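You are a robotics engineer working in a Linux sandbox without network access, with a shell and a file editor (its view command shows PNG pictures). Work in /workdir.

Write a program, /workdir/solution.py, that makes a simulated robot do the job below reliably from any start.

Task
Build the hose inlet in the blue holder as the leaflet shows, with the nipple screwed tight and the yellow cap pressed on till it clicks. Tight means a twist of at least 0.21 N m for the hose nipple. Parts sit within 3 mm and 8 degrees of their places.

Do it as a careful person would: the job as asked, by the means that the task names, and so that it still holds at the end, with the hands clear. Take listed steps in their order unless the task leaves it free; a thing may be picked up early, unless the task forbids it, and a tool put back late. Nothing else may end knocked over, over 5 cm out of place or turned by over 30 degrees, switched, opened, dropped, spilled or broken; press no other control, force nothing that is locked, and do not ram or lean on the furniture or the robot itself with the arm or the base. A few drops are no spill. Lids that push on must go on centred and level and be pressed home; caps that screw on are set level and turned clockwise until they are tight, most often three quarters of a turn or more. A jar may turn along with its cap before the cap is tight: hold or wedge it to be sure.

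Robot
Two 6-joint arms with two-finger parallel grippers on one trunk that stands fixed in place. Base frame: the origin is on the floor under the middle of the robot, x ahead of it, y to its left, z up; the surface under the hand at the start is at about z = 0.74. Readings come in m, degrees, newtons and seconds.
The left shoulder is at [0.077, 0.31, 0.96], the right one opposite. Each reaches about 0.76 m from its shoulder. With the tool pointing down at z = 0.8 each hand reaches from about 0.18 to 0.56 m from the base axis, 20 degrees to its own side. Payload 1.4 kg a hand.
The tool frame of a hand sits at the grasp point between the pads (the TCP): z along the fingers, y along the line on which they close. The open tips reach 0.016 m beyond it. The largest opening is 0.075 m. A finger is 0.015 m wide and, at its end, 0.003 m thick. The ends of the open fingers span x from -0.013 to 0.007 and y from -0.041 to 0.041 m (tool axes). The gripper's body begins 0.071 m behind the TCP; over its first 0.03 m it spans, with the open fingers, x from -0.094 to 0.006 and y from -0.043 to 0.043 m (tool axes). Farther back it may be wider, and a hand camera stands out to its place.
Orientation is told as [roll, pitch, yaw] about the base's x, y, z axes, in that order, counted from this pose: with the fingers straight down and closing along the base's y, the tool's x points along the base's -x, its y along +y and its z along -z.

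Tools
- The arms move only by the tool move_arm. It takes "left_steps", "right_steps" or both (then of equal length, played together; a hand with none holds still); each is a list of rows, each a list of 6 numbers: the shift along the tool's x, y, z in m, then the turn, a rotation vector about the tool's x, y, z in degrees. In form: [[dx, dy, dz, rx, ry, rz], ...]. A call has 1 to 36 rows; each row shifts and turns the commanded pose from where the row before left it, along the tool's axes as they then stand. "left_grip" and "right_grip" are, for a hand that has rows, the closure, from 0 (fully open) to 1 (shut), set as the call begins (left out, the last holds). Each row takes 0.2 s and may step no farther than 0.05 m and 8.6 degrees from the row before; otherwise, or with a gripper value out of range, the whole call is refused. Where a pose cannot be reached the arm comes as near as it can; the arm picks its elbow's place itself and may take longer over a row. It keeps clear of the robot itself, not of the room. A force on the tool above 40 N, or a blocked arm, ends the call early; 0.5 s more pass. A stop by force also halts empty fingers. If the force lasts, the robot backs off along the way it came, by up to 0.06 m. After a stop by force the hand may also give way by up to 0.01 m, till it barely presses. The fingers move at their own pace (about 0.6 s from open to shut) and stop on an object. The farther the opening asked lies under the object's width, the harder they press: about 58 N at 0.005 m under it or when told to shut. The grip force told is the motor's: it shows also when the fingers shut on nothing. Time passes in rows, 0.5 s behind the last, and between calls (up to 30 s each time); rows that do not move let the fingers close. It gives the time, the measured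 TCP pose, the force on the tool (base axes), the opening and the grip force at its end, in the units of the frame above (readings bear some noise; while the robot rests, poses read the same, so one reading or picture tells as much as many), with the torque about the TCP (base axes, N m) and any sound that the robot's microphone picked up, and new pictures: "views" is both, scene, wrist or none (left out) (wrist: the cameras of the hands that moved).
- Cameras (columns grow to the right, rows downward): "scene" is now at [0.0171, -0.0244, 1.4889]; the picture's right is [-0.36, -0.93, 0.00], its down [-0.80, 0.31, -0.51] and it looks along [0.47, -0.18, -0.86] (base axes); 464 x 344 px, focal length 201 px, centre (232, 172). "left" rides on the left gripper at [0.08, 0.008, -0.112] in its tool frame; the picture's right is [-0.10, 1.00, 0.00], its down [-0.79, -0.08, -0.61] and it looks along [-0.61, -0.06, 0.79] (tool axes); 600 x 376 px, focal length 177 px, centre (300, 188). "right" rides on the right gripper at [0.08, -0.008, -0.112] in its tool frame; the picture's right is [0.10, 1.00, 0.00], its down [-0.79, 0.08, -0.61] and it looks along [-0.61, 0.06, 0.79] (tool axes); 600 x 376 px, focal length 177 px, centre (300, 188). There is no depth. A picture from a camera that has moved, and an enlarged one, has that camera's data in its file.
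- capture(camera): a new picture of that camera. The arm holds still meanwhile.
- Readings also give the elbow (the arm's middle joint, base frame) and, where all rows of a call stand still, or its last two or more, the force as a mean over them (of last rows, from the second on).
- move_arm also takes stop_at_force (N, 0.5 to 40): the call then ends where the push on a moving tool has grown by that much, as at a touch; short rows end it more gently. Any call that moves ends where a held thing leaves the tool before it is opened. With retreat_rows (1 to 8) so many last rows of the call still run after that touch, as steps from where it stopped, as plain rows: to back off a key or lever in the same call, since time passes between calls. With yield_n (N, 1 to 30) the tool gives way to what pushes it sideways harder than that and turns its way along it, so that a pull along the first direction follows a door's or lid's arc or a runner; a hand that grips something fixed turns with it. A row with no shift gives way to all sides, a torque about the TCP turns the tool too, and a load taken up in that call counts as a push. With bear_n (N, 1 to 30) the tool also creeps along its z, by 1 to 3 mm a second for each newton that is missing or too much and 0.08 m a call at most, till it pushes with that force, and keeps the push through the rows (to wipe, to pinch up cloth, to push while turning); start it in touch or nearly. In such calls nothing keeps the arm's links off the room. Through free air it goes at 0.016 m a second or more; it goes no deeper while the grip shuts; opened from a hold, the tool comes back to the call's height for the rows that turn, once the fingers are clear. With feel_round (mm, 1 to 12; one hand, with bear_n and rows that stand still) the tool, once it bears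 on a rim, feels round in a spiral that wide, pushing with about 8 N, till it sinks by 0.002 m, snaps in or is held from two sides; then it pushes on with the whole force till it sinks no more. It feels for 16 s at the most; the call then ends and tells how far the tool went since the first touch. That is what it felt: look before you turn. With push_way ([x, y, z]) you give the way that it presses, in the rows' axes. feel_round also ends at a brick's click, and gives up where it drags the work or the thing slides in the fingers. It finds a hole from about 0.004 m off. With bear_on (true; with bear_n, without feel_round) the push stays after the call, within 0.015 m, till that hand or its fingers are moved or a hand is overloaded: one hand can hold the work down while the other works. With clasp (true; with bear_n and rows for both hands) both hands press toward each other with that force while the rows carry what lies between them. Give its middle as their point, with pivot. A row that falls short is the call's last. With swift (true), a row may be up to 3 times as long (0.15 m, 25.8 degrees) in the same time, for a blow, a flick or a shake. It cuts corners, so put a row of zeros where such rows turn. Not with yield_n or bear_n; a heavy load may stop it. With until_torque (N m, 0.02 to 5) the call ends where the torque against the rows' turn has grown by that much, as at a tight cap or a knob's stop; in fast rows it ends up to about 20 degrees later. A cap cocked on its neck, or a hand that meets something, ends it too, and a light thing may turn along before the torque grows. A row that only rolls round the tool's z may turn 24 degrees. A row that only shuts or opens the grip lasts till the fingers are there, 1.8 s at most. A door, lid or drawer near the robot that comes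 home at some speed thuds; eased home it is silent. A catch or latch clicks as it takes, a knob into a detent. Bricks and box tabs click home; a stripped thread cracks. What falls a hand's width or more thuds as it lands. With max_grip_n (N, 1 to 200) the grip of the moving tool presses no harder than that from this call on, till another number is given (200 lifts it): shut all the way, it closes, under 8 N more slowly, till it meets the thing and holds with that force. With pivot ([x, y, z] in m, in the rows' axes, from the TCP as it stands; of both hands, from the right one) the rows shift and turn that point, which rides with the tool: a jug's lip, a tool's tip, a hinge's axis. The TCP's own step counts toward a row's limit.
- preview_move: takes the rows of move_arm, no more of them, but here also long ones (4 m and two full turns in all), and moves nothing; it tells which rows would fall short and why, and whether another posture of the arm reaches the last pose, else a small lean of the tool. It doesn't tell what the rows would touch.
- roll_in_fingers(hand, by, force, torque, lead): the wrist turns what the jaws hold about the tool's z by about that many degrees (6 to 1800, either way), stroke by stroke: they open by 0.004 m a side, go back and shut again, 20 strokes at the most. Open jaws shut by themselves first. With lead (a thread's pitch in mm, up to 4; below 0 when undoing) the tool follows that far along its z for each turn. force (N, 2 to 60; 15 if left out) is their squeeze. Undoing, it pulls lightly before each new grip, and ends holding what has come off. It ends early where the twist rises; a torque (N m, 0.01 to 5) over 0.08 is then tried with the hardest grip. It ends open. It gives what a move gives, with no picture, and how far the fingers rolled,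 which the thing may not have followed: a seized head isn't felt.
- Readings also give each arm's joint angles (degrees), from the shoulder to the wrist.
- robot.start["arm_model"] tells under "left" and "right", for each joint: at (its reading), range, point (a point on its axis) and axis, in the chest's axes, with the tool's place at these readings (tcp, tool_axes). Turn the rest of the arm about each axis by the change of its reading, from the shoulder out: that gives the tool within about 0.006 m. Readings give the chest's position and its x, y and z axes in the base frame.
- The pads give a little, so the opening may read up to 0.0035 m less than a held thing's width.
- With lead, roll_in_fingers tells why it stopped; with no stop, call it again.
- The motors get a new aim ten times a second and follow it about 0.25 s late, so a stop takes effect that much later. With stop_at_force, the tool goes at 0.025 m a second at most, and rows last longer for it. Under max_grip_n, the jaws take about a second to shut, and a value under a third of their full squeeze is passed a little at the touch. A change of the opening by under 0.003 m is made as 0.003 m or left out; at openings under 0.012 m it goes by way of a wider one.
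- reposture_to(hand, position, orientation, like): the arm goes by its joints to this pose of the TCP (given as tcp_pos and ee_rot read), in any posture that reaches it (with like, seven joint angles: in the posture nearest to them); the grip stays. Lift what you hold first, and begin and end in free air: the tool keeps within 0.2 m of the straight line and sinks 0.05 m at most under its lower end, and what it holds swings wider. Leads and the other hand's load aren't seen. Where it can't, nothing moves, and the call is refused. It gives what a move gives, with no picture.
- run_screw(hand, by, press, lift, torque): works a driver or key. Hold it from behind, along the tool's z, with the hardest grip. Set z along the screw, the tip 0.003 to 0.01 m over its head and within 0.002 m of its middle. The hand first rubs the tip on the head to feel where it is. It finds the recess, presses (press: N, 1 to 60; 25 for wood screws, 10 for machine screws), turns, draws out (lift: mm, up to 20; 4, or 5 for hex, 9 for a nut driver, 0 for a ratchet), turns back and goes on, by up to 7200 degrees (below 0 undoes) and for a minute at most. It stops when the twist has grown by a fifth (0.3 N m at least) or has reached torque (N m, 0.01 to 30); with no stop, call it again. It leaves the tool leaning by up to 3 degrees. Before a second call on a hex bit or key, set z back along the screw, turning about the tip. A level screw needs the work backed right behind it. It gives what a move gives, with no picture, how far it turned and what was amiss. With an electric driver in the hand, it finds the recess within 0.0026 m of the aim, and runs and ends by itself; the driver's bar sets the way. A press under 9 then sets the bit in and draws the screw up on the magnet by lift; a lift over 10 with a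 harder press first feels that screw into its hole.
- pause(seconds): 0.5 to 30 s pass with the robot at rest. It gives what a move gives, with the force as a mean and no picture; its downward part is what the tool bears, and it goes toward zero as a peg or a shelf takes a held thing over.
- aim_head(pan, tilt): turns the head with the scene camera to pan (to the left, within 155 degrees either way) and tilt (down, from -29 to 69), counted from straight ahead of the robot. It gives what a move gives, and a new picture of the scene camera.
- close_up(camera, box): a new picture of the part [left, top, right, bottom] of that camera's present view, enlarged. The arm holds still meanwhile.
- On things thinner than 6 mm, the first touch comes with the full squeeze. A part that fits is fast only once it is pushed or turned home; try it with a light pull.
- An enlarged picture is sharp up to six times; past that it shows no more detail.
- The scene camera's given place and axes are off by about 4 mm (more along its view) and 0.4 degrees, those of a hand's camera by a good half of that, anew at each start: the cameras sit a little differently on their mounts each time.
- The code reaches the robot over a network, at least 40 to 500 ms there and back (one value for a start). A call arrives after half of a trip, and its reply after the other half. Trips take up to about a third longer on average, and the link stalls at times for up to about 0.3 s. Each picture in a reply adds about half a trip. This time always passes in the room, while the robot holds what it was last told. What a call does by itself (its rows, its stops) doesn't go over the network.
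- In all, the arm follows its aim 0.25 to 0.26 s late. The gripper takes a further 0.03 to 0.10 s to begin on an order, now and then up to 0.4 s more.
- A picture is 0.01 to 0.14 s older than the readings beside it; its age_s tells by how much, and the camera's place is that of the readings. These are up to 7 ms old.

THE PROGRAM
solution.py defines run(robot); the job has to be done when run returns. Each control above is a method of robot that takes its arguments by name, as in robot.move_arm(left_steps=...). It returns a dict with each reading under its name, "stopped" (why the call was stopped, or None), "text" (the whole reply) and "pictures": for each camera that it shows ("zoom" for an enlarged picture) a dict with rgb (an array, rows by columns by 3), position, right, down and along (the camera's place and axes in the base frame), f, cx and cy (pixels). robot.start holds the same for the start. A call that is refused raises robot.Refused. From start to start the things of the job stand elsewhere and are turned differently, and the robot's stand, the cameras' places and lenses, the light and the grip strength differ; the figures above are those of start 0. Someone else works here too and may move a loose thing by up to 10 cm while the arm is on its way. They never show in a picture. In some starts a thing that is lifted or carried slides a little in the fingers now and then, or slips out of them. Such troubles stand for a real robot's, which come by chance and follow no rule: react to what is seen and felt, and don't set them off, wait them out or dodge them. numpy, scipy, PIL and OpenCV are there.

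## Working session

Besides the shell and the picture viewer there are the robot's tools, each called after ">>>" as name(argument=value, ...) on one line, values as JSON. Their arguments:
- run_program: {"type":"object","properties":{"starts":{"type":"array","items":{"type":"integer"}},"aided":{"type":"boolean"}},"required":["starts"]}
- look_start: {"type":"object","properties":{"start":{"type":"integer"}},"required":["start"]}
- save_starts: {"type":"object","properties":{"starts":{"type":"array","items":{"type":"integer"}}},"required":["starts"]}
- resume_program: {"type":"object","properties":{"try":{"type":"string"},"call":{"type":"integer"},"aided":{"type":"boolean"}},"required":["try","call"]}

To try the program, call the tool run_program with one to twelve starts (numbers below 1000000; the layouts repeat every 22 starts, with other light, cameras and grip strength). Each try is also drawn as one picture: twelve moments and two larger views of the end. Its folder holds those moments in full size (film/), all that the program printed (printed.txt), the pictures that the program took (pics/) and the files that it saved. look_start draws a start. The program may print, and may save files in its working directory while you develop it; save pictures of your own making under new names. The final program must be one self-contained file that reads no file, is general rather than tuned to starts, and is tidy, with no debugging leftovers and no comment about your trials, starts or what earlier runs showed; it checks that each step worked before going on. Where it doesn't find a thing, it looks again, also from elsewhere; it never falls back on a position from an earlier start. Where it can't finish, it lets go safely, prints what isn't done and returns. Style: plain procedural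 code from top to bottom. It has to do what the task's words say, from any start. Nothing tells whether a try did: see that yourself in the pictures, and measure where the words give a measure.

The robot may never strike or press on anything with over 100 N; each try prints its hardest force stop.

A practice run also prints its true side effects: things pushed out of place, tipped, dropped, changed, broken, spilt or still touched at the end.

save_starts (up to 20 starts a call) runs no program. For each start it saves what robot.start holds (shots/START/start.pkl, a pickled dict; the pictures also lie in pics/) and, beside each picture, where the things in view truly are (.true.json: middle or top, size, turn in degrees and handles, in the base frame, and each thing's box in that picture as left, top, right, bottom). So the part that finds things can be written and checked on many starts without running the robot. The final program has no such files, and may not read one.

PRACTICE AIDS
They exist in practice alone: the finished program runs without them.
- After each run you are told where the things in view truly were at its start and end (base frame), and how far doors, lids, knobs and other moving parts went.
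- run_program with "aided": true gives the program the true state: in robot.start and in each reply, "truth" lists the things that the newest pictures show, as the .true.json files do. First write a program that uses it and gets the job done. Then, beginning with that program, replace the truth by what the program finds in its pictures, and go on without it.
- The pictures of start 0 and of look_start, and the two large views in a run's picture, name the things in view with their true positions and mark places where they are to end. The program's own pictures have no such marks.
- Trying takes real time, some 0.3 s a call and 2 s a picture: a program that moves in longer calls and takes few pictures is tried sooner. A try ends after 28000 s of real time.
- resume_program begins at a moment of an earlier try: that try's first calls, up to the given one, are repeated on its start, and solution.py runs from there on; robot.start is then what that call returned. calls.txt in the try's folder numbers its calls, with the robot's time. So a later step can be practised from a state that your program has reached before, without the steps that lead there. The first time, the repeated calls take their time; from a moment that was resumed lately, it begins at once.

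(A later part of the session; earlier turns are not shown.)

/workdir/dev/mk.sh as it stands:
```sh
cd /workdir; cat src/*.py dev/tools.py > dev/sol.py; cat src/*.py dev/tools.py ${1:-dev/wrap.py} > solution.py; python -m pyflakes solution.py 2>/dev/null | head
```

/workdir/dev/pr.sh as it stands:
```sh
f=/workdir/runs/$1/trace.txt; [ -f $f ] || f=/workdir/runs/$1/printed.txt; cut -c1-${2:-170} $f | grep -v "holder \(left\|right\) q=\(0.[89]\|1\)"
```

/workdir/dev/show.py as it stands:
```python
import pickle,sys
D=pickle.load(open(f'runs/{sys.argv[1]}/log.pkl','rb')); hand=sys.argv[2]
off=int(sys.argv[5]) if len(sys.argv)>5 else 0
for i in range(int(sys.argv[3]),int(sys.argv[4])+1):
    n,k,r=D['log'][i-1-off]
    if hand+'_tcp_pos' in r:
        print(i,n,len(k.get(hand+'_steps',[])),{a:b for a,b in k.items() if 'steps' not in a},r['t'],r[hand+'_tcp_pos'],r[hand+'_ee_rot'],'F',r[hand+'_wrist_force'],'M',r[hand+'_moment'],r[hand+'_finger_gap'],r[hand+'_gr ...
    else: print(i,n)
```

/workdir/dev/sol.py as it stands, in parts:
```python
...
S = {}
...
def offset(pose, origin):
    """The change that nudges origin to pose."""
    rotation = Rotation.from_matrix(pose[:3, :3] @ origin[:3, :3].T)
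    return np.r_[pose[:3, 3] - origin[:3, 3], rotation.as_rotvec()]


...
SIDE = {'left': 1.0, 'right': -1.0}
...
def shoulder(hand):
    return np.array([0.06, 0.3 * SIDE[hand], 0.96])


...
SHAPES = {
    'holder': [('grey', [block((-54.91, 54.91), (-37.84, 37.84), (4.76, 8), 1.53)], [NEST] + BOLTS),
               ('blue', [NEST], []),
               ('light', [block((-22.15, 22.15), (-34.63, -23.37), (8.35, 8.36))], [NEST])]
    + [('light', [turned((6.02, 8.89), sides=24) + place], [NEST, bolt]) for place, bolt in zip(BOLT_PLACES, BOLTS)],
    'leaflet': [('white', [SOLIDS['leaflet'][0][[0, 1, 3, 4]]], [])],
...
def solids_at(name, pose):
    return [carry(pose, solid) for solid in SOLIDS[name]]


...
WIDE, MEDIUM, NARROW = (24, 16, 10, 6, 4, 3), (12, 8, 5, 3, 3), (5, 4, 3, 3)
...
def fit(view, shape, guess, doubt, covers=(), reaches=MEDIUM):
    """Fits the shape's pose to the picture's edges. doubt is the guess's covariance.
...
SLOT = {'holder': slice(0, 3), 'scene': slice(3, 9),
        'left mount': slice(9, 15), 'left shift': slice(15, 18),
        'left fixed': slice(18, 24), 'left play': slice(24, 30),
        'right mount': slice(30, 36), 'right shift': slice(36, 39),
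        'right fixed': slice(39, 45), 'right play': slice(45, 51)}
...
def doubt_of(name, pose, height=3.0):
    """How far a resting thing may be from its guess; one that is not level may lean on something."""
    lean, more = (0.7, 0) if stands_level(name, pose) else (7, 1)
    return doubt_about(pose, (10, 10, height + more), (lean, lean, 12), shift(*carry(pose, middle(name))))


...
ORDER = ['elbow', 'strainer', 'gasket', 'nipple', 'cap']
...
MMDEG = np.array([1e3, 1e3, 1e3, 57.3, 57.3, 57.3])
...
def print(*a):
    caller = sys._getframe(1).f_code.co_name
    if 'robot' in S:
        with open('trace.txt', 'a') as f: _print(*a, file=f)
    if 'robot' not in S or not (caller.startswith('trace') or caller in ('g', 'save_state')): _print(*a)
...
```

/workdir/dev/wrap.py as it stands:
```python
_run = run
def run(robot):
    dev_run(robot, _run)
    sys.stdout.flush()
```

```bash
cd /workdir && cat src/30_shapes.py src/70_planning.py; python dev/show.py 039_start16 right 155 160
```

```text
# ---------------------------------------------------------------- shapes
# A solid is convex and given by its corners. A shape is a list of patches:
# (colour, solids whose common outline shows that colour, solids that may hide it).
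# A part's frame lies in the middle of its foot, with z up as the part sits in the inlet.

def turned(*profile, sides=36):
    angles = np.radians(np.arange(sides) * 360 / sides + 30)
    return np.vstack([np.c_[r * np.cos(angles), r * np.sin(angles), np.full(sides, z)]
                      for r, z in profile]) / 1000


def block(x, y, z, bevel=0.0):
    low, high = np.array([x, y, z], float).T
    signs = np.array([[i, j, k] for i in (-1, 1) for j in (-1, 1) for k in (-1, 1)])
    halves = [(high - low) / 2 - bevel * (1 - axis) for axis in np.eye(3)[:3 if bevel else 1]]
    return np.vstack([(low + high) / 2 + signs * half for half in halves]) / 1000


def finger_solids(gap):
    """Both fingers in the tool's frame."""
    solids = []
    for side in (-1, 1):
        rings = [np.array([[x, side * (y + 500 * gap), z] for x, y in (
            (front, inner), (front, outer), (back, inner), (back, inner + 1.5))]) / 1000
            for z, back, front, inner, outer in FINGER]
        solids += [np.vstack(pair) for pair in zip(rings, rings[1:])]
    return solids


# Sections of a finger: z, x of its back and its front, y of its inner and its outer face.
FINGER = np.array([(14.7, -4.1, 5.9, 0.0, 2.78), (10.7, -10.0, 5.9, 0.05, 3.57),
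                   (-11.55, -28.6, 5.75, 0.66, 7.61), (-26.3, -42.0, 6.1, 1.76, 13.32),
                   (-51.3, -61.2, 6.0, 2.06, 23.95), (-71.0, -90.0, 6.0, 2.5, 27.0)])
GRIPPER_BODY = block((-94, 8), (-55, 55), (-110, -64))

NEST = block((-20.63, 20.63), (-20.63, 20.63), (8, 32.08))
BOLT_PLACES = [np.array([x, y, 0]) / 1000 for x in (-46, 46) for y in (-29, 29)]
BOLTS = [turned((4.6, 8.9), (4.6, 12.3), sides=6) + place for place in BOLT_PLACES]
ALONG_OUTLET = shift(z=0.013) @ turn(Y, 90)

SOLIDS = {
    'holder': [block((-54.91, 54.91), (-37.84, 37.84), (0, 8))] + BOLTS
    + [carry(turn(Z, side), block((14, 20.63), (-20.63, 20.63), (8, 32.08))) for side in (0, 90, 180, 270)],
    'leaflet': [np.array([[x, y, z] for x in (-210, 210) for y, z in ((0, 0), (150, 265), (193, 0))]) / 1000],
    'board': [block((-82.5, 82.5), (-28, 28), (0, 10), 1), turned((6.5, 10), (6.5, 20))]
    + [turned((13.5, 10), (13.5, 14.5)) + [x, 0, 0] for x in (-0.055, 0.055)],
    'elbow': [block((-13, 13), (-13, 13), (0, 24), 1.5), turned((12.48, 23), (12.48, 41.05), (11.53, 42)),
              carry(ALONG_OUTLET, turned((9.17, 12), (9.17, 22))),
              carry(ALONG_OUTLET, turned((9.1, 21.6), (10.07, 22.6), (10.07, 37.4)))],
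    'strainer': [turned((5.6, 0), (6.2, 1.2), (6.2, 12.7)), turned((9, 12.7), (9, 13.7))],
    'gasket': [turned((9, 0), (9, 2.4))],
    'nipple': [turned((7.65, 0), (9.57, 1.9), (9.57, 11)),
               np.vstack([turned((15, 11.7), (15, 20.8), sides=6), turned((12.95, 10.5), (12.95, 22), sides=24)]),
               turned((6.33, 21), (6.33, 46.5), (5.2, 52))],
    'cap': [turned((10.9, 0), (10.9, 2.1)), turned((9.58, 2.1), (9.36, 20), (8.35, 21))]}

SHAPES = {
    'holder': [('grey', [block((-54.91, 54.91), (-37.84, 37.84), (4.76, 8), 1.53)], [NEST] + BOLTS),
               ('blue', [NEST], []),
               ('light', [block((-22.15, 22.15), (-34.63, -23.37), (8.35, 8.36))], [NEST])]
    + [('light', [turned((6.02, 8.89), sides=24) + place], [NEST, bolt]) for place, bolt in zip(BOLT_PLACES, BOLTS)],
    'leaflet': [('white', [SOLIDS['leaflet'][0][[0, 1, 3, 4]]], [])],
    'board': [('white', SOLIDS['board'][:1], [])],
    'elbow': [('yellow', SOLIDS['elbow'], [])],
    'strainer': [('grey', SOLIDS['strainer'], []), ('dark', [turned((5.27, 13.7))], []),
                 ('any', [turned((9, 13.7))], [])],
    'gasket': [('red', SOLIDS['gasket'], [])],
    'nipple': [('yellow', SOLIDS['nipple'], [])],
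    'cap': [('yellow', SOLIDS['cap'], [])]}

# The ways in which a thing can rest on a level surface; the first is upright.
LEANS = {'board': [np.eye(4)],
         'elbow': [np.eye(4), turn(X, 90), turn(X, -90), turn(Y, -90), turn(Y, 180)],
         'strainer': [np.eye(4), turn(Y, 180), turn(Y, 76.5)],
         'gasket': [np.eye(4)],
         'nipple': [np.eye(4), turn(Y, 90), turn(Y, 104)],
         'cap': [np.eye(4), turn(Y, 180), turn(Y, 94.5)]}


def tumbled(name):
    """The leans of a part that has come to rest against something."""
    if name == 'elbow':
        return [turn(Y, tilt) @ turn(Z, roll) for tilt in range(18, 180, 18)
                for roll in np.linspace(0, 360, int(18 * np.sin(np.radians(tilt))) + 1, endpoint=False)]
    return [turn(Y, tilt) for tilt in range(15, 91 if name == 'gasket' else 180, 15)]


def middle(name):
    corners = np.vstack(SOLIDS[name])
    return (corners.min(0) + corners.max(0)) / 2


def solids_at(name, pose):
    return [carry(pose, solid) for solid in SOLIDS[name]]


def resting(name, lean, place, yaws):
    """Poses of a thing that rests in that way with its middle above the place."""
    x, y, _ = carry(lean, middle(name))
    return shift(*place) @ turn(Z, yaws) @ shift(-x, -y, -np.vstack(solids_at(name, lean))[:, 2].min()) @ lean


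def yaws_of(name, lean, step=15):
    """The turns about the vertical that can be told apart."""
    if name in ('elbow', 'board') or abs(lean[2, 2]) < 0.999:
        return np.arange(0, 180 if name == 'board' else 360, step)
    return np.arange(0, 60 if name == 'nipple' else 1, step)


# ---------------------------------------------------------------- choosing grips
# A grip is the tool's pose in the part's frame. A station is a pose of the part, given as all the
# poses that amount to the same. Where no grip suits both ends, the part is set down on the way.

SPINS = np.arange(0, 360, 15)
HOVER = 0.045
ACROSS, ENDWISE = [np.eye(4)], [turn(X, 90)]
# Where a part may be taken, best first: (height on its axis, width, whether with the very tips, turns of the hand).
HOLDS = {'elbow': [(36, 25, False, turn(Z, SPINS)), (12, 26, False, turn(Z, SPINS[::12])),
                   (13, 20, False, shift(0.03) @ turn(Y, 90) @ turn(Z, SPINS[::2]))],
         'strainer': [(13.2, 18, True, ACROSS), (4, 12.4, False, ACROSS), (4, 12.4, True, ACROSS),
                      (6.85, 13.7, True, ENDWISE)],
         'gasket': [(1.2, 18, True, ACROSS)],
         'nipple': [(35, 12.7, False, ACROSS), (42, 12.7, False, ACROSS), (39, 12.7, True, ACROSS),
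                    (16, 30, False, ACROSS), (3, 19.2, False, ACROSS), (26, 52, True, ENDWISE)],
         'cap': [(14, 19, False, ACROSS), (14, 19, True, ACROSS), (1, 21.8, True, ACROSS),
                 (10.5, 21, True, ENDWISE)]}
SLANTS = np.r_[-180:-60:15, -60:60:5, 60:180:15]
OPENING = 0.013
# The middle of the pads, and the edge of the finger tips that presses, in the tool's frame.
PAD, TIP = (-0.0015, 0, 0.01), (0.004, 0, 0.016)
# A flat part is pinched with the finger tips on what it lies on.
SCRAPE = {'gasket': 0.003}
# Leans from which a part that is let go falls onto its side.
TIPPED = {'strainer': [turn(Y, 105)], 'cap': [turn(Y, 115)]}


def grip_pose(height, shallow, slant, way):
    pad = (0.0009 + 0.0027 * np.tanh(wrapped(slant, 180) / 12), 0, 0.0132) if shallow else PAD
    return shift(z=height / 1000) @ way @ hand_pose((0, 0, 0), 0, slant) @ shift(*-np.array(pad))


def grips_for(name):
    """All grips in which the fingers touch the part only where they should: (pose, width, rank)."""
    grips = []
    for rank, (height, width, shallow, ways) in enumerate(HOLDS[name]):
        points = np.array([finger_balls(width / 1000 + more)[:, :3] for more in (0.003, OPENING)])
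        for slant in [0] if ways is ENDWISE else SLANTS:
            for pose in (grip_pose(height, shallow, slant, way) for way in ways):
                if (distance_to(name, np.eye(4), carry(pose, points)).min(1) > (0.001, 0.0035)).all():
                    grips.append((pose, width / 1000, rank))
    return grips


def alike(name, pose):
    """The poses that a round part cannot be told from, one of them with its y axis level."""
    if name == 'elbow':
        return pose[None]
    level = 0 if stands_level(name, pose) else heading(pose[2])
    return pose @ turn(Z, level + SPINS)


def backed(tool, distance):
    """The tool drawn off a part: upward, but not along the line on which the fingers close."""
    way = Z - tool[..., 2:3, 1] * tool[..., :3, 1]
    moved = tool.copy()
    moved[..., :3, 3] += distance * way / norm(way, axis=-1, keepdims=True)
    return moved


def grip_costs(hand, name, station, grips, skip, hover=HOVER):
    """For each grip: how awkward it is at this station, and the best tool pose for it."""
    tools = station[:, None] @ np.array([grip[0] for grip in grips])
    widths = np.broadcast_to([grip[1] for grip in grips], tools.shape[:2])
    cost = np.full(tools.shape[:2], np.inf)
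    usable = (abs(tools[..., 2, 1]) < 0.65) & (tools[..., 2, 2] < -0.5)
    usable[usable] = leeway(hand, tools[usable]) > 4
    usable[usable] = np.minimum(leeway(hand, shift(z=hover) @ tools[usable]),
                                leeway(hand, backed(tools[usable], hover))) > 2
    for width in np.unique(widths[usable]):
        chosen = usable & (widths == width)
        poses = tools[chosen]
        room, height = clearance(hand, shift(z=SCRAPE.get(name, 0)) @ poses, width + OPENING, skip)
        for above in (0.02, hover):
            room = np.minimum(room, clearance(hand, backed(poses, above), width + OPENING, skip)[0])
        tilt = np.degrees(np.arccos(np.clip(-poses[:, 2, 2], -1, 1)))
        awkward = ((tilt / 40) ** 2 + 6 * poses[:, 2, 1] ** 2 + 10 * (room < 0.001)
                   + 4 * np.exp(-room / 0.004) + 3 * np.exp(-leeway(hand, poses) / 7))
        for other, pose in S['failed']:
            awkward += 3 * (other == hand) * (norm((poses - pose)[:, :3] * [1, 1, 1, 20], axis=(1, 2)) < 0.5)
        cost[chosen] = np.where((room > -0.002) & (height > 0), awkward, np.inf)
    best = cost.argmin(0), np.arange(len(grips))
    return cost[best] + [0.2 * grip[2] ** 2 for grip in grips], tools[best]


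def free_spots(name):
    """Clear places on the bench where a part can be set down: for either hand, and for both."""
    grid = np.array([(x, y, TABLE) for x in np.arange(0.32, 0.49, 0.02) for y in np.arange(-0.4, 0.41, 0.02)])
    room = np.min([distance_to(other, pose, grid + 0.005 * Z) for other, pose in everything().items()
                   if other != name], 0)
    return [grid[np.argmin(norm(grid[:, :2] - (0.37, y), axis=1) - 5 * np.minimum(room, 0.085))]
            for y in (-0.18, 0, 0.18)]


def seat_cost(name, grip):
    """Parts go in best from a hand that is nearly upright, and must be held by their upper end."""
    pose, _, rank = grip
    slant = np.degrees(np.arctan2(-pose[2, 0], -pose[2, 2]))
    if rank > (name == 'nipple') or abs(slant - 8) > (35 if HOLDS[name][0][2] else 45):
        return np.inf
    return ((slant - 10) / 22) ** 2


def plan(name, seat, begun=None):
    """The next move toward the seat (None: toward any free spot); of a begun move, the grip is kept.

    A move tells the hand, the grip, the tool's pose at the part and the station that the part goes to.
    """
    grips = grips_for(name)
    if begun:
        grip = inv(S['held'][begun['hand']][1])
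        grips.append((grip if name == 'elbow' else turn(Z, 90 - heading(grip[:3, 1])) @ grip,
                      begun['width'], begun['rank']))
    now = begun['tool'] @ inv(begun['grip']) if begun else S['things'][name]
    stations = [alike(name, now)] + ([] if seat is None else [alike(name, seat)])
    for spot in free_spots(name):
        for lean in LEANS[name] + TIPPED.get(name, []) if now[2, 2] < 0.9 else LEANS[name][:1]:
            if lean[2, 2] > now[2, 2] - 0.5 and (lean[2, 2] > -0.9 or name == 'elbow'):
                yaws = SPINS[::2] if name == 'elbow' or lean[2, 2] < 0.9 else SPINS[:1]
                stations += [alike(name, pose) for pose in resting(name, lean, spot, yaws)]
    costs, tools = [], []
    for index, station in enumerate(stations):
        seated = index == 1 and seat is not None
        skip = [name] + list(S['built']) * seated
        results = [grip_costs(hand, name, station, grips, skip, HOVER - 0.01 * seated) for hand in SIDE]
        costs.append(np.concatenate([result[0] for result in results]))
        tools.append(np.concatenate([result[1] for result in results]))
        if begun and index == 0:
            costs[0] = np.array([0 if hand == begun['hand'] and grip is grips[-1] else np.inf
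                                 for hand in SIDE for grip in grips])
        if seated:
            costs[1] += [seat_cost(name, grip) for grip in grips] * 2
            if (costs[0] + costs[1]).min() < 3:
                break
    costs = np.array(costs)
    to_go = np.zeros(len(costs)) if seat is None else np.where(np.arange(len(costs)) == 1, 0, np.inf)
    to_go[0] = np.inf
    for _ in range(3):
        onward = (costs + to_go[:, None]).min(0)
        to_go[1:] = np.minimum(to_go, 3 + (costs + onward).min(1))[1:]
    total = costs[0] + costs + to_go[:, None]
    if np.isinf(total.min()):
        raise Trouble('there is no way to take the ' + name)
    station, choice = np.unravel_index(total.argmin(), total.shape)
    grip, width, rank = grips[choice % len(grips)]
    trace_plan(name, total.min(), len(costs), station, grip, rank, tools[0][choice], tools[station][choice])
    return {'hand': list(SIDE)[choice // len(grips)], 'grip': grip, 'width': width, 'rank': rank,
            'tool': now @ grip if begun else tools[0][choice], 'target': tools[station][choice] @ inv(grip),
            'seated': bool(station == 1 and seat is not None)}


def feasible(hand, name, tool, skip):
    """Whether the hand can still get to this pose and away from it."""
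    room, height = clearance(hand, shift(z=SCRAPE.get(name, 0)) @ tool[None], S['width'] + OPENING, skip)
    return min(leeway(hand, tool), leeway(hand, backed(tool, 0.02))) > 2 and min(room[0], height[0]) > -0.003


155 close_up
156 move_arm 12 {} 250.6 [0.4361, 0.0721, 0.8217] [0.3, -19.1, 47.8] F [-4.2, -5.7, 0.2] M [0.02, -0.05, 0.01] 0.0378 0.0 
157 move_arm 1 {'right_grip': 0.5866666666666667, 'max_grip_n': 200} 251.9 [0.4357, 0.0744, 0.822] [0.3, -19.3, 48.1] F [0.2, -1.0, -0.4] M [-0.02, 0.01, 0.02] 0.0308 0.1 
158 close_up
159 move_arm 36 {} 260.5 [0.3023, -0.5248, 0.953] [0.4, -2.7, -28.2] F [-0.8, 1.5, -0.5] M [-0.03, -0.02, 0.0] 0.0308 0.0 
160 move_arm 7 {} 262.7 [0.2025, -0.5478, 0.9713] [1.2, 0.5, -42.7] F [3.5, -2.3, 0.5] M [0.03, -0.02, -0.02] 0.0308 0.1 
```

```bash
cd /workdir && sh dev/mk.sh >/dev/null 2>&1; cat > /tmp/t.py <<'E'
import sys,pickle; sys.path.insert(0,'dev')
from sol import *
L=pickle.load(open('runs/039_start16/log.pkl','rb'))
S.update(pickle.load(open('runs/039_start16/state_3.pkl','rb')))
print(S['state'][SLOT['right fixed']], S['state'][SLOT['right shift']], S['state'][SLOT['right mount']])
for f in L['fits']:
    if f['n'] in (4,26,64,70,71,78):
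        p=f['pose']; print(f['n'],f['what'],f['q'],p[:3,3], 'eye', f['view']['eye'][:3,3])
        for h in (1,2,3,6):
            pose,q,_=fit(f['view'],SHAPES['gasket'],p,doubt_of('gasket',p,h),f['covers'],MEDIUM)
            print('   ',h,round(q,2),pose[:3,3],(offset(pose,p)*MMDEG).round(1))
E
python /tmp/t.py; ls shots | head -30; cat shots/16/pics/*scene*.true.json 2>/dev/null | head -60; grep "holder" runs/039_start16/trace.txt | head -20
```

```text
[ 0.195 -0.268  0.522 -0.943  1.047  2.269] [-0.001 -0.002 -0.   ] [-0.     0.001  0.     0.003  0.001  0.003]
4 gasket 0.8311876773834228 [0.434 0.074 0.76 ] eye [ 0.023 -0.004  1.493]
    1 1.0 [0.434 0.074 0.76 ] [ 0.  -0.  -0.  -0.   0.  -0.7]
    2 1.0 [0.434 0.074 0.76 ] [ 0.1  0.  -0.1 -0.   0.  -0.7]
    3 1.0 [0.434 0.074 0.759] [ 0.1  0.  -0.3 -0.   0.  -0.7]
    6 1.0 [0.434 0.074 0.759] [ 0.4  0.1 -0.8 -0.   0.   0.4]
26 gasket 0.832619595527649 [0.438 0.074 0.76 ] eye [ 0.025 -0.003  1.492]
    1 1.0 [0.438 0.074 0.76 ] [ 0.  0. -0. -0.  0.  0.]
    2 1.0 [0.438 0.074 0.76 ] [ 0.1  0.  -0.1 -0.   0.  -0. ]
    3 1.0 [0.438 0.074 0.759] [ 0.2  0.  -0.3 -0.   0.  -0.1]
    6 1.0 [0.438 0.074 0.759] [ 0.6  0.1 -1.  -0.   0.  -0.2]
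64 gasket 0.5625 [0.44 0.08 0.76] eye [ 0.362 -0.011  0.9  ]
    1 0.64 [0.44  0.079 0.761] [-0.2 -0.3  0.6  0.  -0.3  0.8]
    2 1.0 [0.438 0.078 0.764] [-2.2 -2.2  4.   0.4  0.   0.7]
    3 1.0 [0.437 0.077 0.764] [-2.4 -2.4  4.3  0.3  0.1  1. ]
    6 1.0 [0.437 0.077 0.765] [-2.4 -2.5  4.5  0.2  0.2  1. ]
70 sought gasket 0.8676207780838012 [0.436 0.076 0.756] eye [0.365 0.118 0.944]
    1 1.0 [0.436 0.076 0.757] [-0.1  0.1  0.3  0.2  0.1  1.1]
    2 1.0 [0.436 0.076 0.757] [-0.2  0.1  0.4  0.2  0.1  1.2]
    3 1.0 [0.436 0.076 0.757] [-0.2  0.1  0.4  0.2  0.1  1.2]
    6 1.0 [0.436 0.076 0.757] [-0.2  0.1  0.5  0.2  0.1  1.3]
71 gasket 0.4375 [0.443 0.08  0.757] eye [0.341 0.011 0.895]
    1 0.45 [0.443 0.08  0.757] [-0.  -0.2  0.3 -0.1 -0.1  0.2]
    2 0.47 [0.442 0.08  0.758] [-0.7 -0.6  1.2 -0.1 -0.2  0.2]
    3 1.0 [0.438 0.077 0.764] [-5.2 -3.2  7.5  0.4 -0.   0.6]
    6 1.0 [0.438 0.077 0.764] [-5.5 -3.4  7.9  0.3  0.1  0.4]
78 gasket 0.4124999940395355 [0.444 0.081 0.756] eye [0.34  0.015 0.895]
    1 0.43 [0.444 0.081 0.757] [-0.3 -0.1  0.2 -0.  -0.2  0.1]
    2 0.46 [0.443 0.081 0.757] [-0.9 -0.6  1.   0.  -0.2  0.1]
    3 1.0 [0.438 0.077 0.764] [-5.9 -4.4  7.6  0.4 -0.  -2.2]
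    6 1.0 [0.438 0.077 0.764] [-6.2 -4.6  8.   0.3  0.1 -0.3]
0
1
10
11
12
13
14
15
16
17
18
19
2
3
4
5
6
7
8
9
{"time_s": 0.0, "things": [{"name": "inlet elbow", "centre": [0.443, -0.268, 0.761], "size": [0.051, 0.026, 0.042], "yaw": -36.0, "tilt": 0, "foot_top_z": [0.74, 0.782], "box": [254, 167, 261, 178]}, {"name": "mesh strainer", "centre": [0.603, 0.02, 0.747], "size": [0.018, 0.017, 0.014], "yaw": -67.0, "tilt": 0, "foot_top_z": [0.74, 0.754]}, {"name": "fibre gasket", "centre": [0.437, 0.074, 0.761], "size": [0.018, 0.017, 0.003], "yaw": -72.0, "tilt": 0, "foot_top_z": [0.76, 0.763]}, {"name": "hose nipple", "centre": [0.525, -0.102, 0.753], "size": [0.03, 0.026, 0.052], "yaw": -39.0, "tilt": 90, "foot_top_z": [0.74, 0.766], "box": [217, 163, 227, 169]}, {"name": "dust cap", "centre": [0.415, -0.375, 0.75], "size": [0.02, 0.019, 0.021], "yaw": -7.0, "tilt": 0, "foot_top_z": [0.74, 0.761]}, {"name": "inlet parts board", "centre": [0.437, 0.074, 0.751], "size": [0.165, 0.056, 0.022], "yaw": -72.0, "tilt": 0, "foot_top_z": [0.74, 0.762], "box": [181, 179, 202, 201]}]}  [2] c5 holder scene q=0.80 [ 2.3 -0.2 -4.   0.5  0.6  0.7]
  [10] c14 holder left q=0.97 [ 3.   1.3  2.4  1.2 -0.1 -1.3]
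  [11] c16 holder left q=0.82 [-0.8 -2.3  4.7 -0.4  0.2  0.1]
  [12] c18 holder left q=0.89 [-1.4  0.6 -1.5  0.   0.1  0.3]
  [13] c20 holder left q=0.30 [ 1.1  1.  -2.   2.5 -0.1 -0.3]
  [14] c21 holder left q=0.60 [ 0.7  0.3 -4.6  1.2  0.6 -0.4]
  [15] c23 holder left q=0.88 [-1.  -1.1  0.9 -0.5 -0.1 -0.4]
  [17] c28 holder right q=0.93 [-3.4  6.3 -0.3 -0.   0.7  2.1]
  [18] c30 holder right q=0.86 [ 0.6 -1.1  0.5  0.9  0.2  0.1]
  [19] c32 holder right q=0.84 [ 0.   1.7  0.   0.1 -0.1  0.3]
  [20] c34 holder right q=0.94 [ 0.2  1.3  0.8  0.1 -0.2  0.3]
  [21] c36 holder right q=0.96 [-0.7 -0.6 -0.5  0.1  0.3 -0.3]
  [32] c57 holder right q=0.97 [-0.2 -0.2 -0.   0.4  0.1  0.2]
  [34] c60 holder right q=0.95 [ 0.2 -0.9 -0.   0.3  0.1 -0.1]
  [36] c63 holder right q=0.97 [ 0.1 -0.5 -0.1  0.1  0.  -0. ]
  [38] c81 holder right q=0.88 [ 0.7  0.1 -0.3 -0.6 -0.3 -0.2]
Done: elbow into the holder
  [44] c102 holder left q=0.98 [ 1.5  0.3  0.4 -0.3 -0.   0.5]
  [47] c106 holder left q=0.97 [ 0.2 -0.3  0.6 -0.2 -0.2  0.1]
  [50] c114 holder left q=0.96 [-0.4 -0.1  0.1 -0.1 -0.1  0. ]
```

```bash
cd /workdir && cat > /tmp/t.py <<'E'
import sys,pickle,glob; sys.path.insert(0,'dev')
from sol import *
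rows=[]
for d in sorted(glob.glob('runs/03[89]_start*')):
    L=pickle.load(open(d+'/log.pkl','rb'))
    S.update(L['S'])
    seen={}
    for f in L['fits']:
        n=f['what']
        if n in ORDER and f['view']['camera']!='scene' and f['q']>0.3:
            seen[n]=seen.get(n,0)+1
            if seen[n]>2: continue
            p=f['pose']
            pose,q,info=fit(f['view'],SHAPES[n],p,doubt_of(n,p,8),f['covers'],MEDIUM)
            low=np.vstack(solids_at(n,pose))[:,2].min()
            z=(low-(0.76 if n=='gasket' else 0.74))*1000
            cam=f['view']['camera']
            r=norm((pose[:3,3]-shoulder(cam))[:2]); rh=norm((f['holder'][:3,3]-shoulder(cam))[:2])
            rows.append((d[5:],n,cam,seen[n],f['q'],q,z,r-rh,norm((pose[:3,3]-f['holder'][:3,3])[:2]),np.sqrt(inv(info+inv(doubt_of(n,p,8)))[2,2])*1000))
for n in ORDER:
    print(n)
    for r in rows:
        if r[1]==n and r[3]==1:
            s=[x for x in rows if x[0]==r[0] and x[1]==n and x[3]==2]
            print('  %-12s %-5s q %.2f→%.2f z %5.1f dr %5.2f d %.2f sig %.1f'%(r[0],r[2],*r[4:]), '| q %.2f→%.2f z %5.1f'%s[0][4:7] if s else '')
E
python /tmp/t.py
```

```text
elbow
  038_start10  right q 0.85→0.96 z   2.5 dr  0.09 d 0.10 sig 0.5 | q 0.85→0.90 z   3.5
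  038_start11  right q 0.97→0.96 z   1.4 dr  0.14 d 0.15 sig 0.3 | q 0.97→0.97 z   1.0
  038_start12  right q 0.97→0.97 z  -1.7 dr -0.16 d 0.16 sig 0.5 | q 0.96→0.97 z  -1.3
  038_start13  right q 0.99→0.99 z  -1.5 dr -0.10 d 0.10 sig 0.6 | q 0.96→0.96 z  -0.9
  038_start14  right q 0.97→0.98 z  -2.3 dr -0.12 d 0.31 sig 0.4 | q 0.99→0.99 z  -2.4
  038_start15  right q 0.98→0.99 z  -2.2 dr -0.14 d 0.19 sig 0.4 | q 0.99→0.99 z  -1.3
  038_start3   right q 0.99→1.00 z   1.0 dr  0.09 d 0.11 sig 0.2 | q 0.95→0.95 z   0.5
  038_start5   right q 0.93→0.91 z  -2.0 dr  0.01 d 0.19 sig 0.4 | q 0.87→0.87 z  -0.9
  038_start6   right q 0.92→0.92 z   0.6 dr  0.14 d 0.40 sig 0.3 | q 0.93→0.92 z   0.6
  038_start7   right q 0.87→0.89 z  -2.3 dr -0.15 d 0.24 sig 0.5 | q 0.81→0.83 z  -2.3
  038_start8   right q 0.96→0.90 z   0.5 dr  0.08 d 0.12 sig 0.3 | q 0.95→0.94 z   0.7
  038_start9   right q 0.96→0.97 z  -1.8 dr -0.01 d 0.37 sig 0.4 | q 0.98→0.98 z  -2.3
  039_start16  right q 1.00→0.99 z  -1.7 dr -0.04 d 0.11 sig 0.5 | q 0.96→0.96 z  -0.4
  039_start17  right q 0.98→0.98 z  -0.5 dr -0.16 d 0.16 sig 0.5 | q 0.98→0.97 z  -0.6
  039_start18  right q 0.81→0.82 z  -0.9 dr -0.09 d 0.11 sig 0.8 | q 0.78→0.78 z  -0.7
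  039_start19  right q 0.96→0.95 z   0.3 dr  0.08 d 0.36 sig 0.4 | q 0.90→0.90 z   1.2
  039_start2   right q 0.96→0.96 z  -0.5 dr -0.01 d 0.14 sig 0.4 | q 0.99→0.99 z  -0.4
  039_start22  right q 0.94→0.94 z  -2.3 dr -0.22 d 0.22 sig 0.5 | q 0.85→0.87 z  -2.3
  039_start23  right q 0.92→0.92 z  -1.8 dr -0.09 d 0.14 sig 0.4 | q 0.81→0.80 z  -1.3
  039_start25  right q 0.99→0.99 z   1.1 dr  0.09 d 0.11 sig 0.2 | q 0.99→0.99 z   0.9
  039_start28  right q 0.93→0.93 z  -0.7 dr  0.14 d 0.40 sig 0.3 | q 0.97→0.96 z  -0.6
  039_start29  right q 0.84→0.92 z  -2.5 dr -0.16 d 0.30 sig 0.6 | q 0.81→0.79 z  -1.9
  039_start36  right q 0.96→0.97 z  -2.4 dr -0.11 d 0.37 sig 0.4 | q 0.97→0.95 z  -1.9
  039_start8   right q 0.94→0.92 z   0.5 dr  0.08 d 0.12 sig 0.3 | q 0.98→0.96 z   1.2
strainer
  038_start10  right q 0.99→0.95 z   4.7 dr  0.03 d 0.25 sig 0.4 | q 0.95→0.94 z   4.7
  038_start11  right q 0.97→0.96 z   0.7 dr -0.10 d 0.11 sig 0.4 | q 0.89→0.88 z   0.8
  038_start12  right q 0.97→0.92 z   3.1 dr  0.14 d 0.15 sig 0.4 | q 0.87→0.87 z   3.0
  038_start13  right q 0.94→0.93 z   0.8 dr -0.17 d 0.17 sig 0.4 | q 0.94→0.94 z  -0.3
  038_start14  left  q 0.98→0.98 z   0.6 dr -0.14 d 0.15 sig 0.4 | q 0.92→0.92 z   0.0
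  038_start15  right q 0.92→0.92 z   0.0 dr  0.03 d 0.14 sig 0.4 | q 0.90→0.90 z   0.0
  038_start3   right q 0.96→0.95 z   0.5 dr -0.09 d 0.09 sig 0.4 | q 0.87→0.87 z   0.6
  038_start5   left  q 0.96→0.95 z   0.1 dr -0.06 d 0.11 sig 0.4 | q 0.88→0.88 z  -0.1
  038_start6   right q 0.98→0.97 z   0.6 dr  0.00 d 0.12 sig 0.4 | q 0.93→0.92 z   0.1
  038_start7   right q 0.99→0.96 z   2.6 dr -0.08 d 0.18 sig 0.4 | q 0.90→0.90 z   2.7
  038_start8   right q 0.97→0.96 z  -0.4 dr -0.13 d 0.14 sig 0.4 | q 0.88→0.88 z  -0.0
  038_start9   left  q 0.88→0.90 z  -1.3 dr -0.06 d 0.21 sig 0.5 | q 0.83→0.84 z  -1.5
  039_start16  left  q 0.88→0.87 z  -2.6 dr  0.01 d 0.23 sig 0.4 | q 0.84→0.86 z  -2.6
  039_start17  right q 0.60→0.57 z   2.4 dr  0.06 d 0.06 sig 5.0 | q 0.93→0.76 z   5.7
  039_start18  right q 0.91→0.92 z  -0.1 dr -0.07 d 0.08 sig 0.4 | q 0.80→0.79 z  -0.0
  039_start19  right q 0.99→0.97 z   1.7 dr  0.02 d 0.12 sig 0.4 | q 0.95→0.95 z   1.4
  039_start2   right q 0.92→0.90 z   0.4 dr  0.06 d 0.15 sig 0.4 | q 0.86→0.86 z   1.2
  039_start22  right q 0.94→0.96 z  -0.6 dr -0.03 d 0.10 sig 0.4 | q 0.87→0.87 z   0.0
  039_start23  left  q 0.94→0.95 z  -0.3 dr  0.02 d 0.10 sig 0.4 | q 0.86→0.86 z  -0.2
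  039_start25  right q 0.92→0.91 z   1.2 dr -0.02 d 0.09 sig 0.4 | q 0.86→0.86 z   1.3
  039_start28  right q 0.97→0.95 z   0.1 dr  0.00 d 0.12 sig 0.4 | q 0.94→0.94 z  -0.4
  039_start29  right q 0.99→0.96 z   2.7 dr -0.08 d 0.18 sig 0.4 | q 0.90→0.90 z   3.2
  039_start36  left  q 0.97→0.96 z   0.6 dr -0.13 d 0.15 sig 0.4 | q 0.96→0.96 z   0.3
  039_start8   right q 0.96→0.96 z  -0.3 dr -0.13 d 0.14 sig 0.4 | q 0.87→0.87 z  -0.1
gasket
  038_start10  right q 1.00→1.00 z   1.2 dr -0.02 d 0.12 sig 0.6 | q 1.00→1.00 z   1.4
  038_start11  right q 1.00→1.00 z   2.2 dr -0.03 d 0.15 sig 0.6 | q 1.00→1.00 z   2.4
  038_start12  right q 1.00→1.00 z   2.1 dr  0.02 d 0.21 sig 0.6 | q 1.00→1.00 z   2.5
  038_start13  left  q 1.00→1.00 z  -0.5 dr -0.07 d 0.20 sig 0.6 | q 1.00→1.00 z  -0.7
  038_start14  left  q 1.00→1.00 z  -0.6 dr -0.15 d 0.20 sig 0.6 | q 1.00→1.00 z  -0.8
  038_start15  left  q 1.00→1.00 z  -0.3 dr -0.18 d 0.23 sig 0.5 | q 1.00→1.00 z  -0.2
  038_start3   right q 1.00→1.00 z   2.2 dr -0.00 d 0.21 sig 0.5 | q 1.00→1.00 z   1.9
  038_start5   left  q 1.00→1.00 z  -0.7 dr -0.14 d 0.23 sig 0.6 | q 1.00→1.00 z  -1.2
  038_start6   left  q 1.00→1.00 z  -2.7 dr -0.08 d 0.23 sig 0.6 | q 1.00→1.00 z  -2.5
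  038_start7   left  q 1.00→1.00 z  -1.6 dr -0.06 d 0.18 sig 0.6 | q 1.00→1.00 z  -1.6
  038_start9   right q 1.00→1.00 z   2.3 dr -0.01 d 0.16 sig 0.5 | q 1.00→1.00 z   2.2
  039_start16  right q 0.56→1.00 z   4.7 dr  0.12 d 0.23 sig 0.6 | q 0.44→1.00 z   4.4
  039_start17  right q 1.00→1.00 z   2.6 dr  0.12 d 0.18 sig 0.5 | q 1.00→1.00 z   2.7
  039_start18  right q 1.00→1.00 z   3.3 dr  0.01 d 0.20 sig 0.5 | q 1.00→1.00 z   3.1
  039_start19  left  q 1.00→1.00 z  -1.8 dr -0.04 d 0.23 sig 0.6 | q 1.00→1.00 z  -2.2
  039_start2   left  q 1.00→1.00 z  -0.3 dr -0.13 d 0.13 sig 0.6 | q 1.00→1.00 z  -0.3
  039_start22  left  q 1.00→1.00 z  -0.3 dr -0.15 d 0.23 sig 0.5 | q 1.00→1.00 z  -0.6
  039_start23  left  q 1.00→1.00 z  -1.3 dr -0.09 d 0.23 sig 0.6 | q 1.00→1.00 z  -1.9
  039_start25  right q 1.00→1.00 z   2.2 dr -0.00 d 0.20 sig 0.5 | q 1.00→1.00 z   1.9
  039_start28  left  q 1.00→1.00 z  -2.7 dr -0.08 d 0.23 sig 0.6 | q 1.00→1.00 z  -2.5
  039_start29  left  q 1.00→1.00 z  -0.9 dr -0.07 d 0.18 sig 0.5 | q 1.00→1.00 z  -1.1
  039_start36  left  q 1.00→1.00 z  -0.2 dr -0.15 d 0.20 sig 0.6 | q 1.00→1.00 z  -0.4
  039_start8   left  q 1.00→1.00 z  -1.3 dr -0.10 d 0.18 sig 0.5 | q 1.00→1.00 z  -1.3
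nipple
  038_start10  right q 0.98→0.98 z   2.9 dr  0.19 d 0.21 sig 0.2 | q 0.94→0.93 z   2.8
  038_start11  left  q 0.94→0.94 z  -2.0 dr -0.19 d 0.32 sig 0.4 | q 0.96→0.96 z  -1.6
  038_start12  right q 0.97→0.97 z  -1.8 dr -0.06 d 0.08 sig 0.4 | q 0.93→0.93 z  -0.9
  038_start13  left  q 0.83→0.82 z  -2.2 dr -0.09 d 0.09 sig 0.3 | q 0.89→0.91 z  -1.7
  038_start14  left  q 0.92→0.92 z  -2.3 dr -0.16 d 0.28 sig 0.4 | q 0.86→0.85 z  -1.9
  038_start15  right q 0.95→0.95 z  -2.0 dr  0.00 d 0.12 sig 0.4 | q 0.98→0.98 z  -2.6
  038_start3   left  q 0.96→0.99 z  -2.2 dr -0.08 d 0.13 sig 0.4 | q 0.83→0.83 z  -2.5
  038_start5   right q 0.96→0.96 z  -1.8 dr  0.08 d 0.11 sig 0.3 | q 0.92→0.92 z  -1.5
  038_start6   left  q 0.93→0.93 z  -2.2 dr -0.18 d 0.20 sig 0.5 | q 0.94→0.94 z  -2.4
  038_start7   left  q 0.81→0.77 z  -2.6 dr  0.02 d 0.20 sig 0.7 | q 0.72→0.72 z  -2.7
  038_start9   left  q 0.91→0.91 z  -1.9 dr -0.11 d 0.14 sig 0.3 | q 0.97→0.97 z  -1.6
  039_start17  right q 0.98→0.98 z   0.0 dr -0.03 d 0.06 sig 0.5 | q 0.95→0.95 z   0.7
  039_start18  right q 0.96→0.96 z   0.7 dr  0.16 d 0.17 sig 0.2 | q 0.97→0.98 z   1.3
  039_start19  left  q 0.91→0.92 z  -3.4 dr -0.16 d 0.21 sig 0.5 | q 0.92→0.91 z  -2.7
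  039_start2   left  q 1.00→1.00 z   0.3 dr  0.02 d 0.22 sig 0.5 | q 0.94→0.93 z  -0.1
  039_start22  right q 0.81→0.80 z  -0.7 dr -0.05 d 0.10 sig 0.6 | q 0.75→0.75 z  -0.7
  039_start23  left  q 0.93→0.93 z  -3.9 dr  0.06 d 0.15 sig 0.6 | q 0.94→0.92 z  -2.7
  039_start25  left  q 0.76→0.76 z  -3.2 dr -0.13 d 0.19 sig 0.8 | q 0.95→0.95 z  -3.4
  039_start28  left  q 0.91→0.91 z  -2.6 dr -0.18 d 0.19 sig 0.5 | q 0.93→0.93 z  -3.0
  039_start29  left  q 0.83→0.82 z  -2.8 dr  0.02 d 0.20 sig 0.7 | q 0.78→0.79 z  -2.7
  039_start36  left  q 0.93→0.91 z  -1.6 dr -0.16 d 0.28 sig 0.4 | q 0.85→0.84 z  -1.5
  039_start8   left  q 0.97→0.97 z  -2.0 dr  0.12 d 0.17 sig 0.3 | q 0.79→0.70 z  -3.4
cap
  038_start10  right q 1.00→1.00 z   1.8 dr  0.02 d 0.24 sig 0.5 | q 1.00→1.00 z   1.3
  038_start11  right q 1.00→1.00 z   0.2 dr -0.09 d 0.13 sig 0.4 | q 1.00→1.00 z  -0.3
  038_start12  right q 1.00→1.00 z   0.4 dr -0.07 d 0.25 sig 0.6 | q 1.00→1.00 z  -0.0
  038_start13  right q 1.00→1.00 z  -0.2 dr -0.12 d 0.17 sig 0.6 | q 1.00→1.00 z  -0.5
  038_start14  left  q 0.80→1.00 z   3.3 dr  0.01 d 0.18 sig 0.4 | q 1.00→1.00 z   2.9
  038_start15  right q 1.00→1.00 z  -1.5 dr -0.12 d 0.27 sig 0.4 | q 1.00→1.00 z  -2.0
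  038_start3   right q 1.00→1.00 z   0.1 dr -0.09 d 0.14 sig 0.3 | q 1.00→1.00 z  -0.3
  038_start5   right q 1.00→1.00 z  -1.3 dr -0.12 d 0.25 sig 0.3 | q 1.00→1.00 z  -1.7
  038_start6   right q 0.97→0.98 z   0.6 dr -0.13 d 0.13 sig 0.6 | q 0.99→1.00 z  -0.1
  038_start7   right q 1.00→1.00 z  -1.1 dr -0.07 d 0.22 sig 0.4 | q 1.00→1.00 z  -1.4
  038_start9   right q 0.99→1.00 z  -0.5 dr -0.06 d 0.10 sig 0.4 | q 1.00→1.00 z  -1.2
  039_start17  right q 1.00→1.00 z   0.7 dr  0.03 d 0.19 sig 0.4 | q 1.00→1.00 z   0.0
  039_start18  right q 1.00→1.00 z  -0.8 dr -0.04 d 0.24 sig 0.4 | q 1.00→1.00 z  -1.4
  039_start19  right q 1.00→1.00 z   1.4 dr  0.07 d 0.10 sig 0.4 | q 1.00→1.00 z   1.3
  039_start2   left  q 1.00→1.00 z   2.3 dr  0.14 d 0.15 sig 0.2 | q 1.00→0.99 z   1.5
  039_start22  left  q 0.99→0.98 z   0.2 dr -0.04 d 0.10 sig 0.3 | q 1.00→1.00 z   0.1
  039_start23  right q 0.99→0.99 z   1.6 dr -0.06 d 0.13 sig 0.4 | q 1.00→1.00 z   1.6
  039_start25  right q 1.00→1.00 z  -0.8 dr -0.09 d 0.14 sig 0.3 | q 1.00→1.00 z  -1.2
  039_start28  right q 1.00→1.00 z   0.3 dr -0.13 d 0.13 sig 0.6 | q 1.00→1.00 z  -0.1
  039_start29  right q 1.00→1.00 z  -0.7 dr -0.07 d 0.22 sig 0.4 | q 1.00→1.00 z  -1.4
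  039_start36  left  q 1.00→0.99 z   2.9 dr  0.01 d 0.18 sig 0.4 | q 1.00→1.00 z   2.7
  039_start8   right q 0.99→0.99 z  -0.1 dr -0.03 d 0.16 sig 0.4 | q 1.00→1.00 z  -0.6
```

```bash
cd /workdir && cat >> /tmp/t.py <<'E'
pickle.dump(rows,open('/tmp/rows.pkl','wb'))
E
sed -i 's/np.sqrt(inv(info+inv(doubt_of(n,p,8)))\[2,2\])\*1000))/np.sqrt(inv(info+inv(doubt_of(n,p,8)))[2,2])*1000, pose[:3,3]-f["holder"][:3,3], f["tool"], pose[:3,3]))/; s/\*r\[4:\])/*r[4:10])/' /tmp/t.py; python /tmp/t.py > /dev/null; cat > /tmp/t2.py <<'E'
import sys,pickle; sys.path.insert(0,'dev')
from sol import *
rows=[r for r in pickle.load(open('/tmp/rows.pkl','rb')) if r[3]==1 and r[9]<1]
z=np.array([r[6] for r in rows])
def reg(names,fs):
    A=np.array([[float(r[1]==n) for n in ORDER]+[f(r) for f in fs] for r in rows])
    c,*_=np.linalg.lstsq(A,z,rcond=None); print(names,c.round(1),'rms',(A@c-z).std().round(2),'max',abs(A@c-z).max().round(1))
reg('',[])
dr=lambda r:r[7]
dx=lambda r:r[10][0]
dy=lambda r:r[10][1]*SIDE[r[2]]
ry=lambda r:r[10][1]*(r[2]=='right')
ly=lambda r:r[10][1]*(r[2]=='left')
rx=lambda r:r[10][0]*(r[2]=='right')
lx=lambda r:r[10][0]*(r[2]=='left')
reg('dr',[dr]); reg('dx dy',[dx,dy]); reg('dr dy',[dr,dy]); reg('rx ry lx ly',[rx,ry,lx,ly]); reg('dr ry ly',[dr,ry,ly])
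E
python /tmp/t2.py; cat src/20_kinematics.py; for s in 17 23 25 29; do echo == $s; sh dev/pr.sh 039_start$s 200 | grep -B6 -A1 "does not get"; done
```

```text
 [-0.8  0.6  0.3 -1.7  0.4] rms 1.55 max 4.6
dr [-0.5  1.1  0.9 -1.3  0.9  9.8] rms 1.26 max 3.8
dx dy [ 0.6  1.1  1.  -0.8  1.6  2.5 -9.3] rms 0.98 max 2.7
dr dy [ 0.5  1.1  1.  -0.7  1.5  5.1 -7.4] rms 0.91 max 2.9
rx ry lx ly [ 0.6  1.1  1.1 -0.7  1.6  5.4  9.5 -3.3 -9.8] rms 0.9 max 3.3
dr ry ly [ 0.5  1.1  1.  -0.7  1.6  5.1  7.6 -7. ] rms 0.91 max 2.8
# ---------------------------------------------------------------- arm geometry

SIDE = {'left': 1.0, 'right': -1.0}
LOWEST = np.array([-110.0, -25.0, 32.0, -80.0, 8.0, -118.0])
HIGHEST = np.array([110.0, 105.0, 160.0, 88.0, 172.0, 118.0])
UPPER_ARM, FOREARM, FOREARM_BEND, WRIST = 0.264, 0.2523, 13.75, 0.0738
WRIST_TO_TCP = np.array([0.044, 0.0, 0.1664])


def shoulder(hand):
    return np.array([0.06, 0.3 * SIDE[hand], 0.96])


def tool_pose(hand, q):
    s = SIDE[hand]
    q = np.moveaxis(q, -1, 0)
    return (shift(*shoulder(hand)) @ turn(Z, -s * q[0]) @ shift(0.02) @ turn(Y, q[1])
            @ shift(z=UPPER_ARM) @ turn(Y, q[2] - FOREARM_BEND) @ shift(z=FOREARM)
            @ turn(Y, q[3] + FOREARM_BEND) @ shift(z=WRIST) @ turn(X, s * (90 - q[4]))
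            @ turn(Z, -s * q[5]) @ shift(*WRIST_TO_TCP))


def joints_for(hand, pose):
    """Joint angles for one pose or many; out of reach, the arm stays short of full stretch, where it sways."""
    s = SIDE[hand]
    wrist = pose[..., :3, 3] - pose[..., :3, :3] @ WRIST_TO_TCP - shoulder(hand)
    azimuth = heading(wrist)
    local = turn(Z, -azimuth) @ pose
    pitch = np.arctan2(local[..., 0, 2], local[..., 2, 2]) % (2 * np.pi)
    lean = -np.degrees(np.arcsin(np.clip(local[..., 1, 2], -1, 1)))
    roll = heading((turn(X, -lean) @ turn(Y, -np.degrees(pitch)) @ local)[..., :3, 0])
    out = np.hypot(wrist[..., 0], wrist[..., 1]) - 0.02 - WRIST * np.sin(pitch)
    up = wrist[..., 2] - WRIST * np.cos(pitch)
    cosine = (out ** 2 + up ** 2 - UPPER_ARM ** 2 - FOREARM ** 2) / (2 * UPPER_ARM * FOREARM)
    bend = np.maximum(np.arccos(np.clip(cosine, -1, 1)), np.radians(LOWEST[2] - FOREARM_BEND))
    lift = np.arctan2(out, up) - np.arctan2(FOREARM * np.sin(bend), UPPER_ARM + FOREARM * np.cos(bend))
    lift, bend, pitch = np.degrees(lift), np.degrees(bend) + FOREARM_BEND, np.degrees(pitch)
    return np.stack([-s * azimuth, lift, bend, pitch - lift - bend, 90 - s * lean, -s * roll], -1)


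def leeway(hand, pose):
    """Degrees left to the nearest joint limit, with 2.5 mm of spare reach as one; below zero: out of reach."""
    q = read_joints(hand, pose)
    reach, most = ((UPPER_ARM + FOREARM) * np.cos(np.radians(bend - FOREARM_BEND) / 2)
                   for bend in (q[..., 2], LOWEST[2]))
    return np.minimum(np.minimum(q - LOWEST, HIGHEST - q).min(-1), (most - reach) / 0.0025)


== 17
  [139] c426 held nipple right q=1.00 [-0.3 -0.6 -0.   0.2 -0.   0.6]
  c431 down: off [ 0.9  0.3 -0.8  0.2 -0.2  0.3] lead [-1.1 -0.8 -1.4 -0.1  0.3 -0.1] F [0.2, 0.3, 0.3] M [0.07, 0.0, -0.02] gap 0.0119 grip 35.3
  [140] c438 nipple right q=0.95 [ 0.3  1.4 -1.2 -2.1  0.   0.4]
  plan nipple cost 5.0 st 1/77 rank 0 slant 45 from [ 0.361 -0.193  0.762] tilt 43 to [ 0.494 -0.149  0.84 ] tilt 45
  [141] c441 nipple right q=0.89 [ -1.2  -4.   -0.7   1.3 -16.4  -0.1]
  [142] c444 nipple right q=0.82 [-0.5  0.3 -1.2 -0.8  9.7 -0.2]
Trying again: the hand does not get to the nipple
  plan nipple cost 5.9 st 2/77 rank 0 slant -45 from [ 0.359 -0.199  0.757] tilt 43 to [ 0.362 -0.186  0.783] tilt 45
== 23
  [78] c218 held nipple left q=0.87 [-1.3  1.8 -1.1  2.3  1.8  0.7]
  c223 down: off [ 0.2 -0.6  1.3 -0.1 -0.1  0.2] lead [ 0.2 -0.8 -6.2 -0.5  0.  -0.1] F [-0.6, 0.3, 2.5] M [0.15, -0.02, 0.01] gap 0.0117 grip 32.2
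  [79] c229 nipple left q=0.88 [ 3.5 -2.1 -1.  -1.3  9.5  0.6]
  plan nipple cost 6.0 st 1/77 rank 0 slant 45 from [ 0.324 -0.077  0.762] tilt 44 to [ 0.45  -0.008  0.84 ] tilt 45
  [80] c234 nipple right q=0.90 [-1.7  2.8 -2.3 -0.2  2.9 -0.1]
  [81] c236 nipple right q=0.87 [-0.4  0.5  0.2  0.   1.4  0.1]
Trying again: the hand does not get to the nipple
  plan nipple cost 6.2 st 27/77 rank 0 slant -45 from [ 0.322 -0.076  0.758] tilt 44 to [ 0.323 -0.065  0.783] tilt 45
== 25
  [86] c240 nipple scene q=0.83 
  [87] c242 sought nipple left q=0.82 
  [88] c243 sought nipple left q=0.74 
  plan nipple cost 5.6 st 1/77 rank 0 slant 45 from [0.362 0.194 0.763] tilt 42 to [ 0.545 -0.095  0.84 ] tilt 45
  [89] c246 nipple left q=0.80 [ 0.5  0.9 -3.2 -0.4 -1.  -0.5]
  [90] c249 nipple left q=0.82 [ 0.1 -0.7 -0.8 -0.4  0.5  0.1]
Trying again: the hand does not get to the nipple
  plan nipple cost 7.0 st 27/77 rank 0 slant -40 from [0.363 0.198 0.755] tilt 48 to [ 0.324 -0.056  0.784] tilt 40
== 29
c185 NOTE gasket seated leans False
Done: gasket onto the strainer
STATE 2 call 185
  plan nipple cost 6.5 st 1/77 rank 0 slant 50 from [0.613 0.158 0.761] tilt 38 to [ 0.497 -0.044  0.839] tilt 50
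  [77] c189 nipple left q=0.83 [-2.5  1.2 -0.1 -2.9  3.8 -0.6]
  [78] c191 nipple left q=0.78 [ 0.2  0.4  0.3 -0.9  0.2 -0.3]
Trying again: the hand does not get to the nipple
  plan nipple cost 8.5 st 27/77 rank 2 slant -45 from [0.611 0.169 0.759] tilt 46 to [0.364 0.007 0.79 ] tilt 45
```

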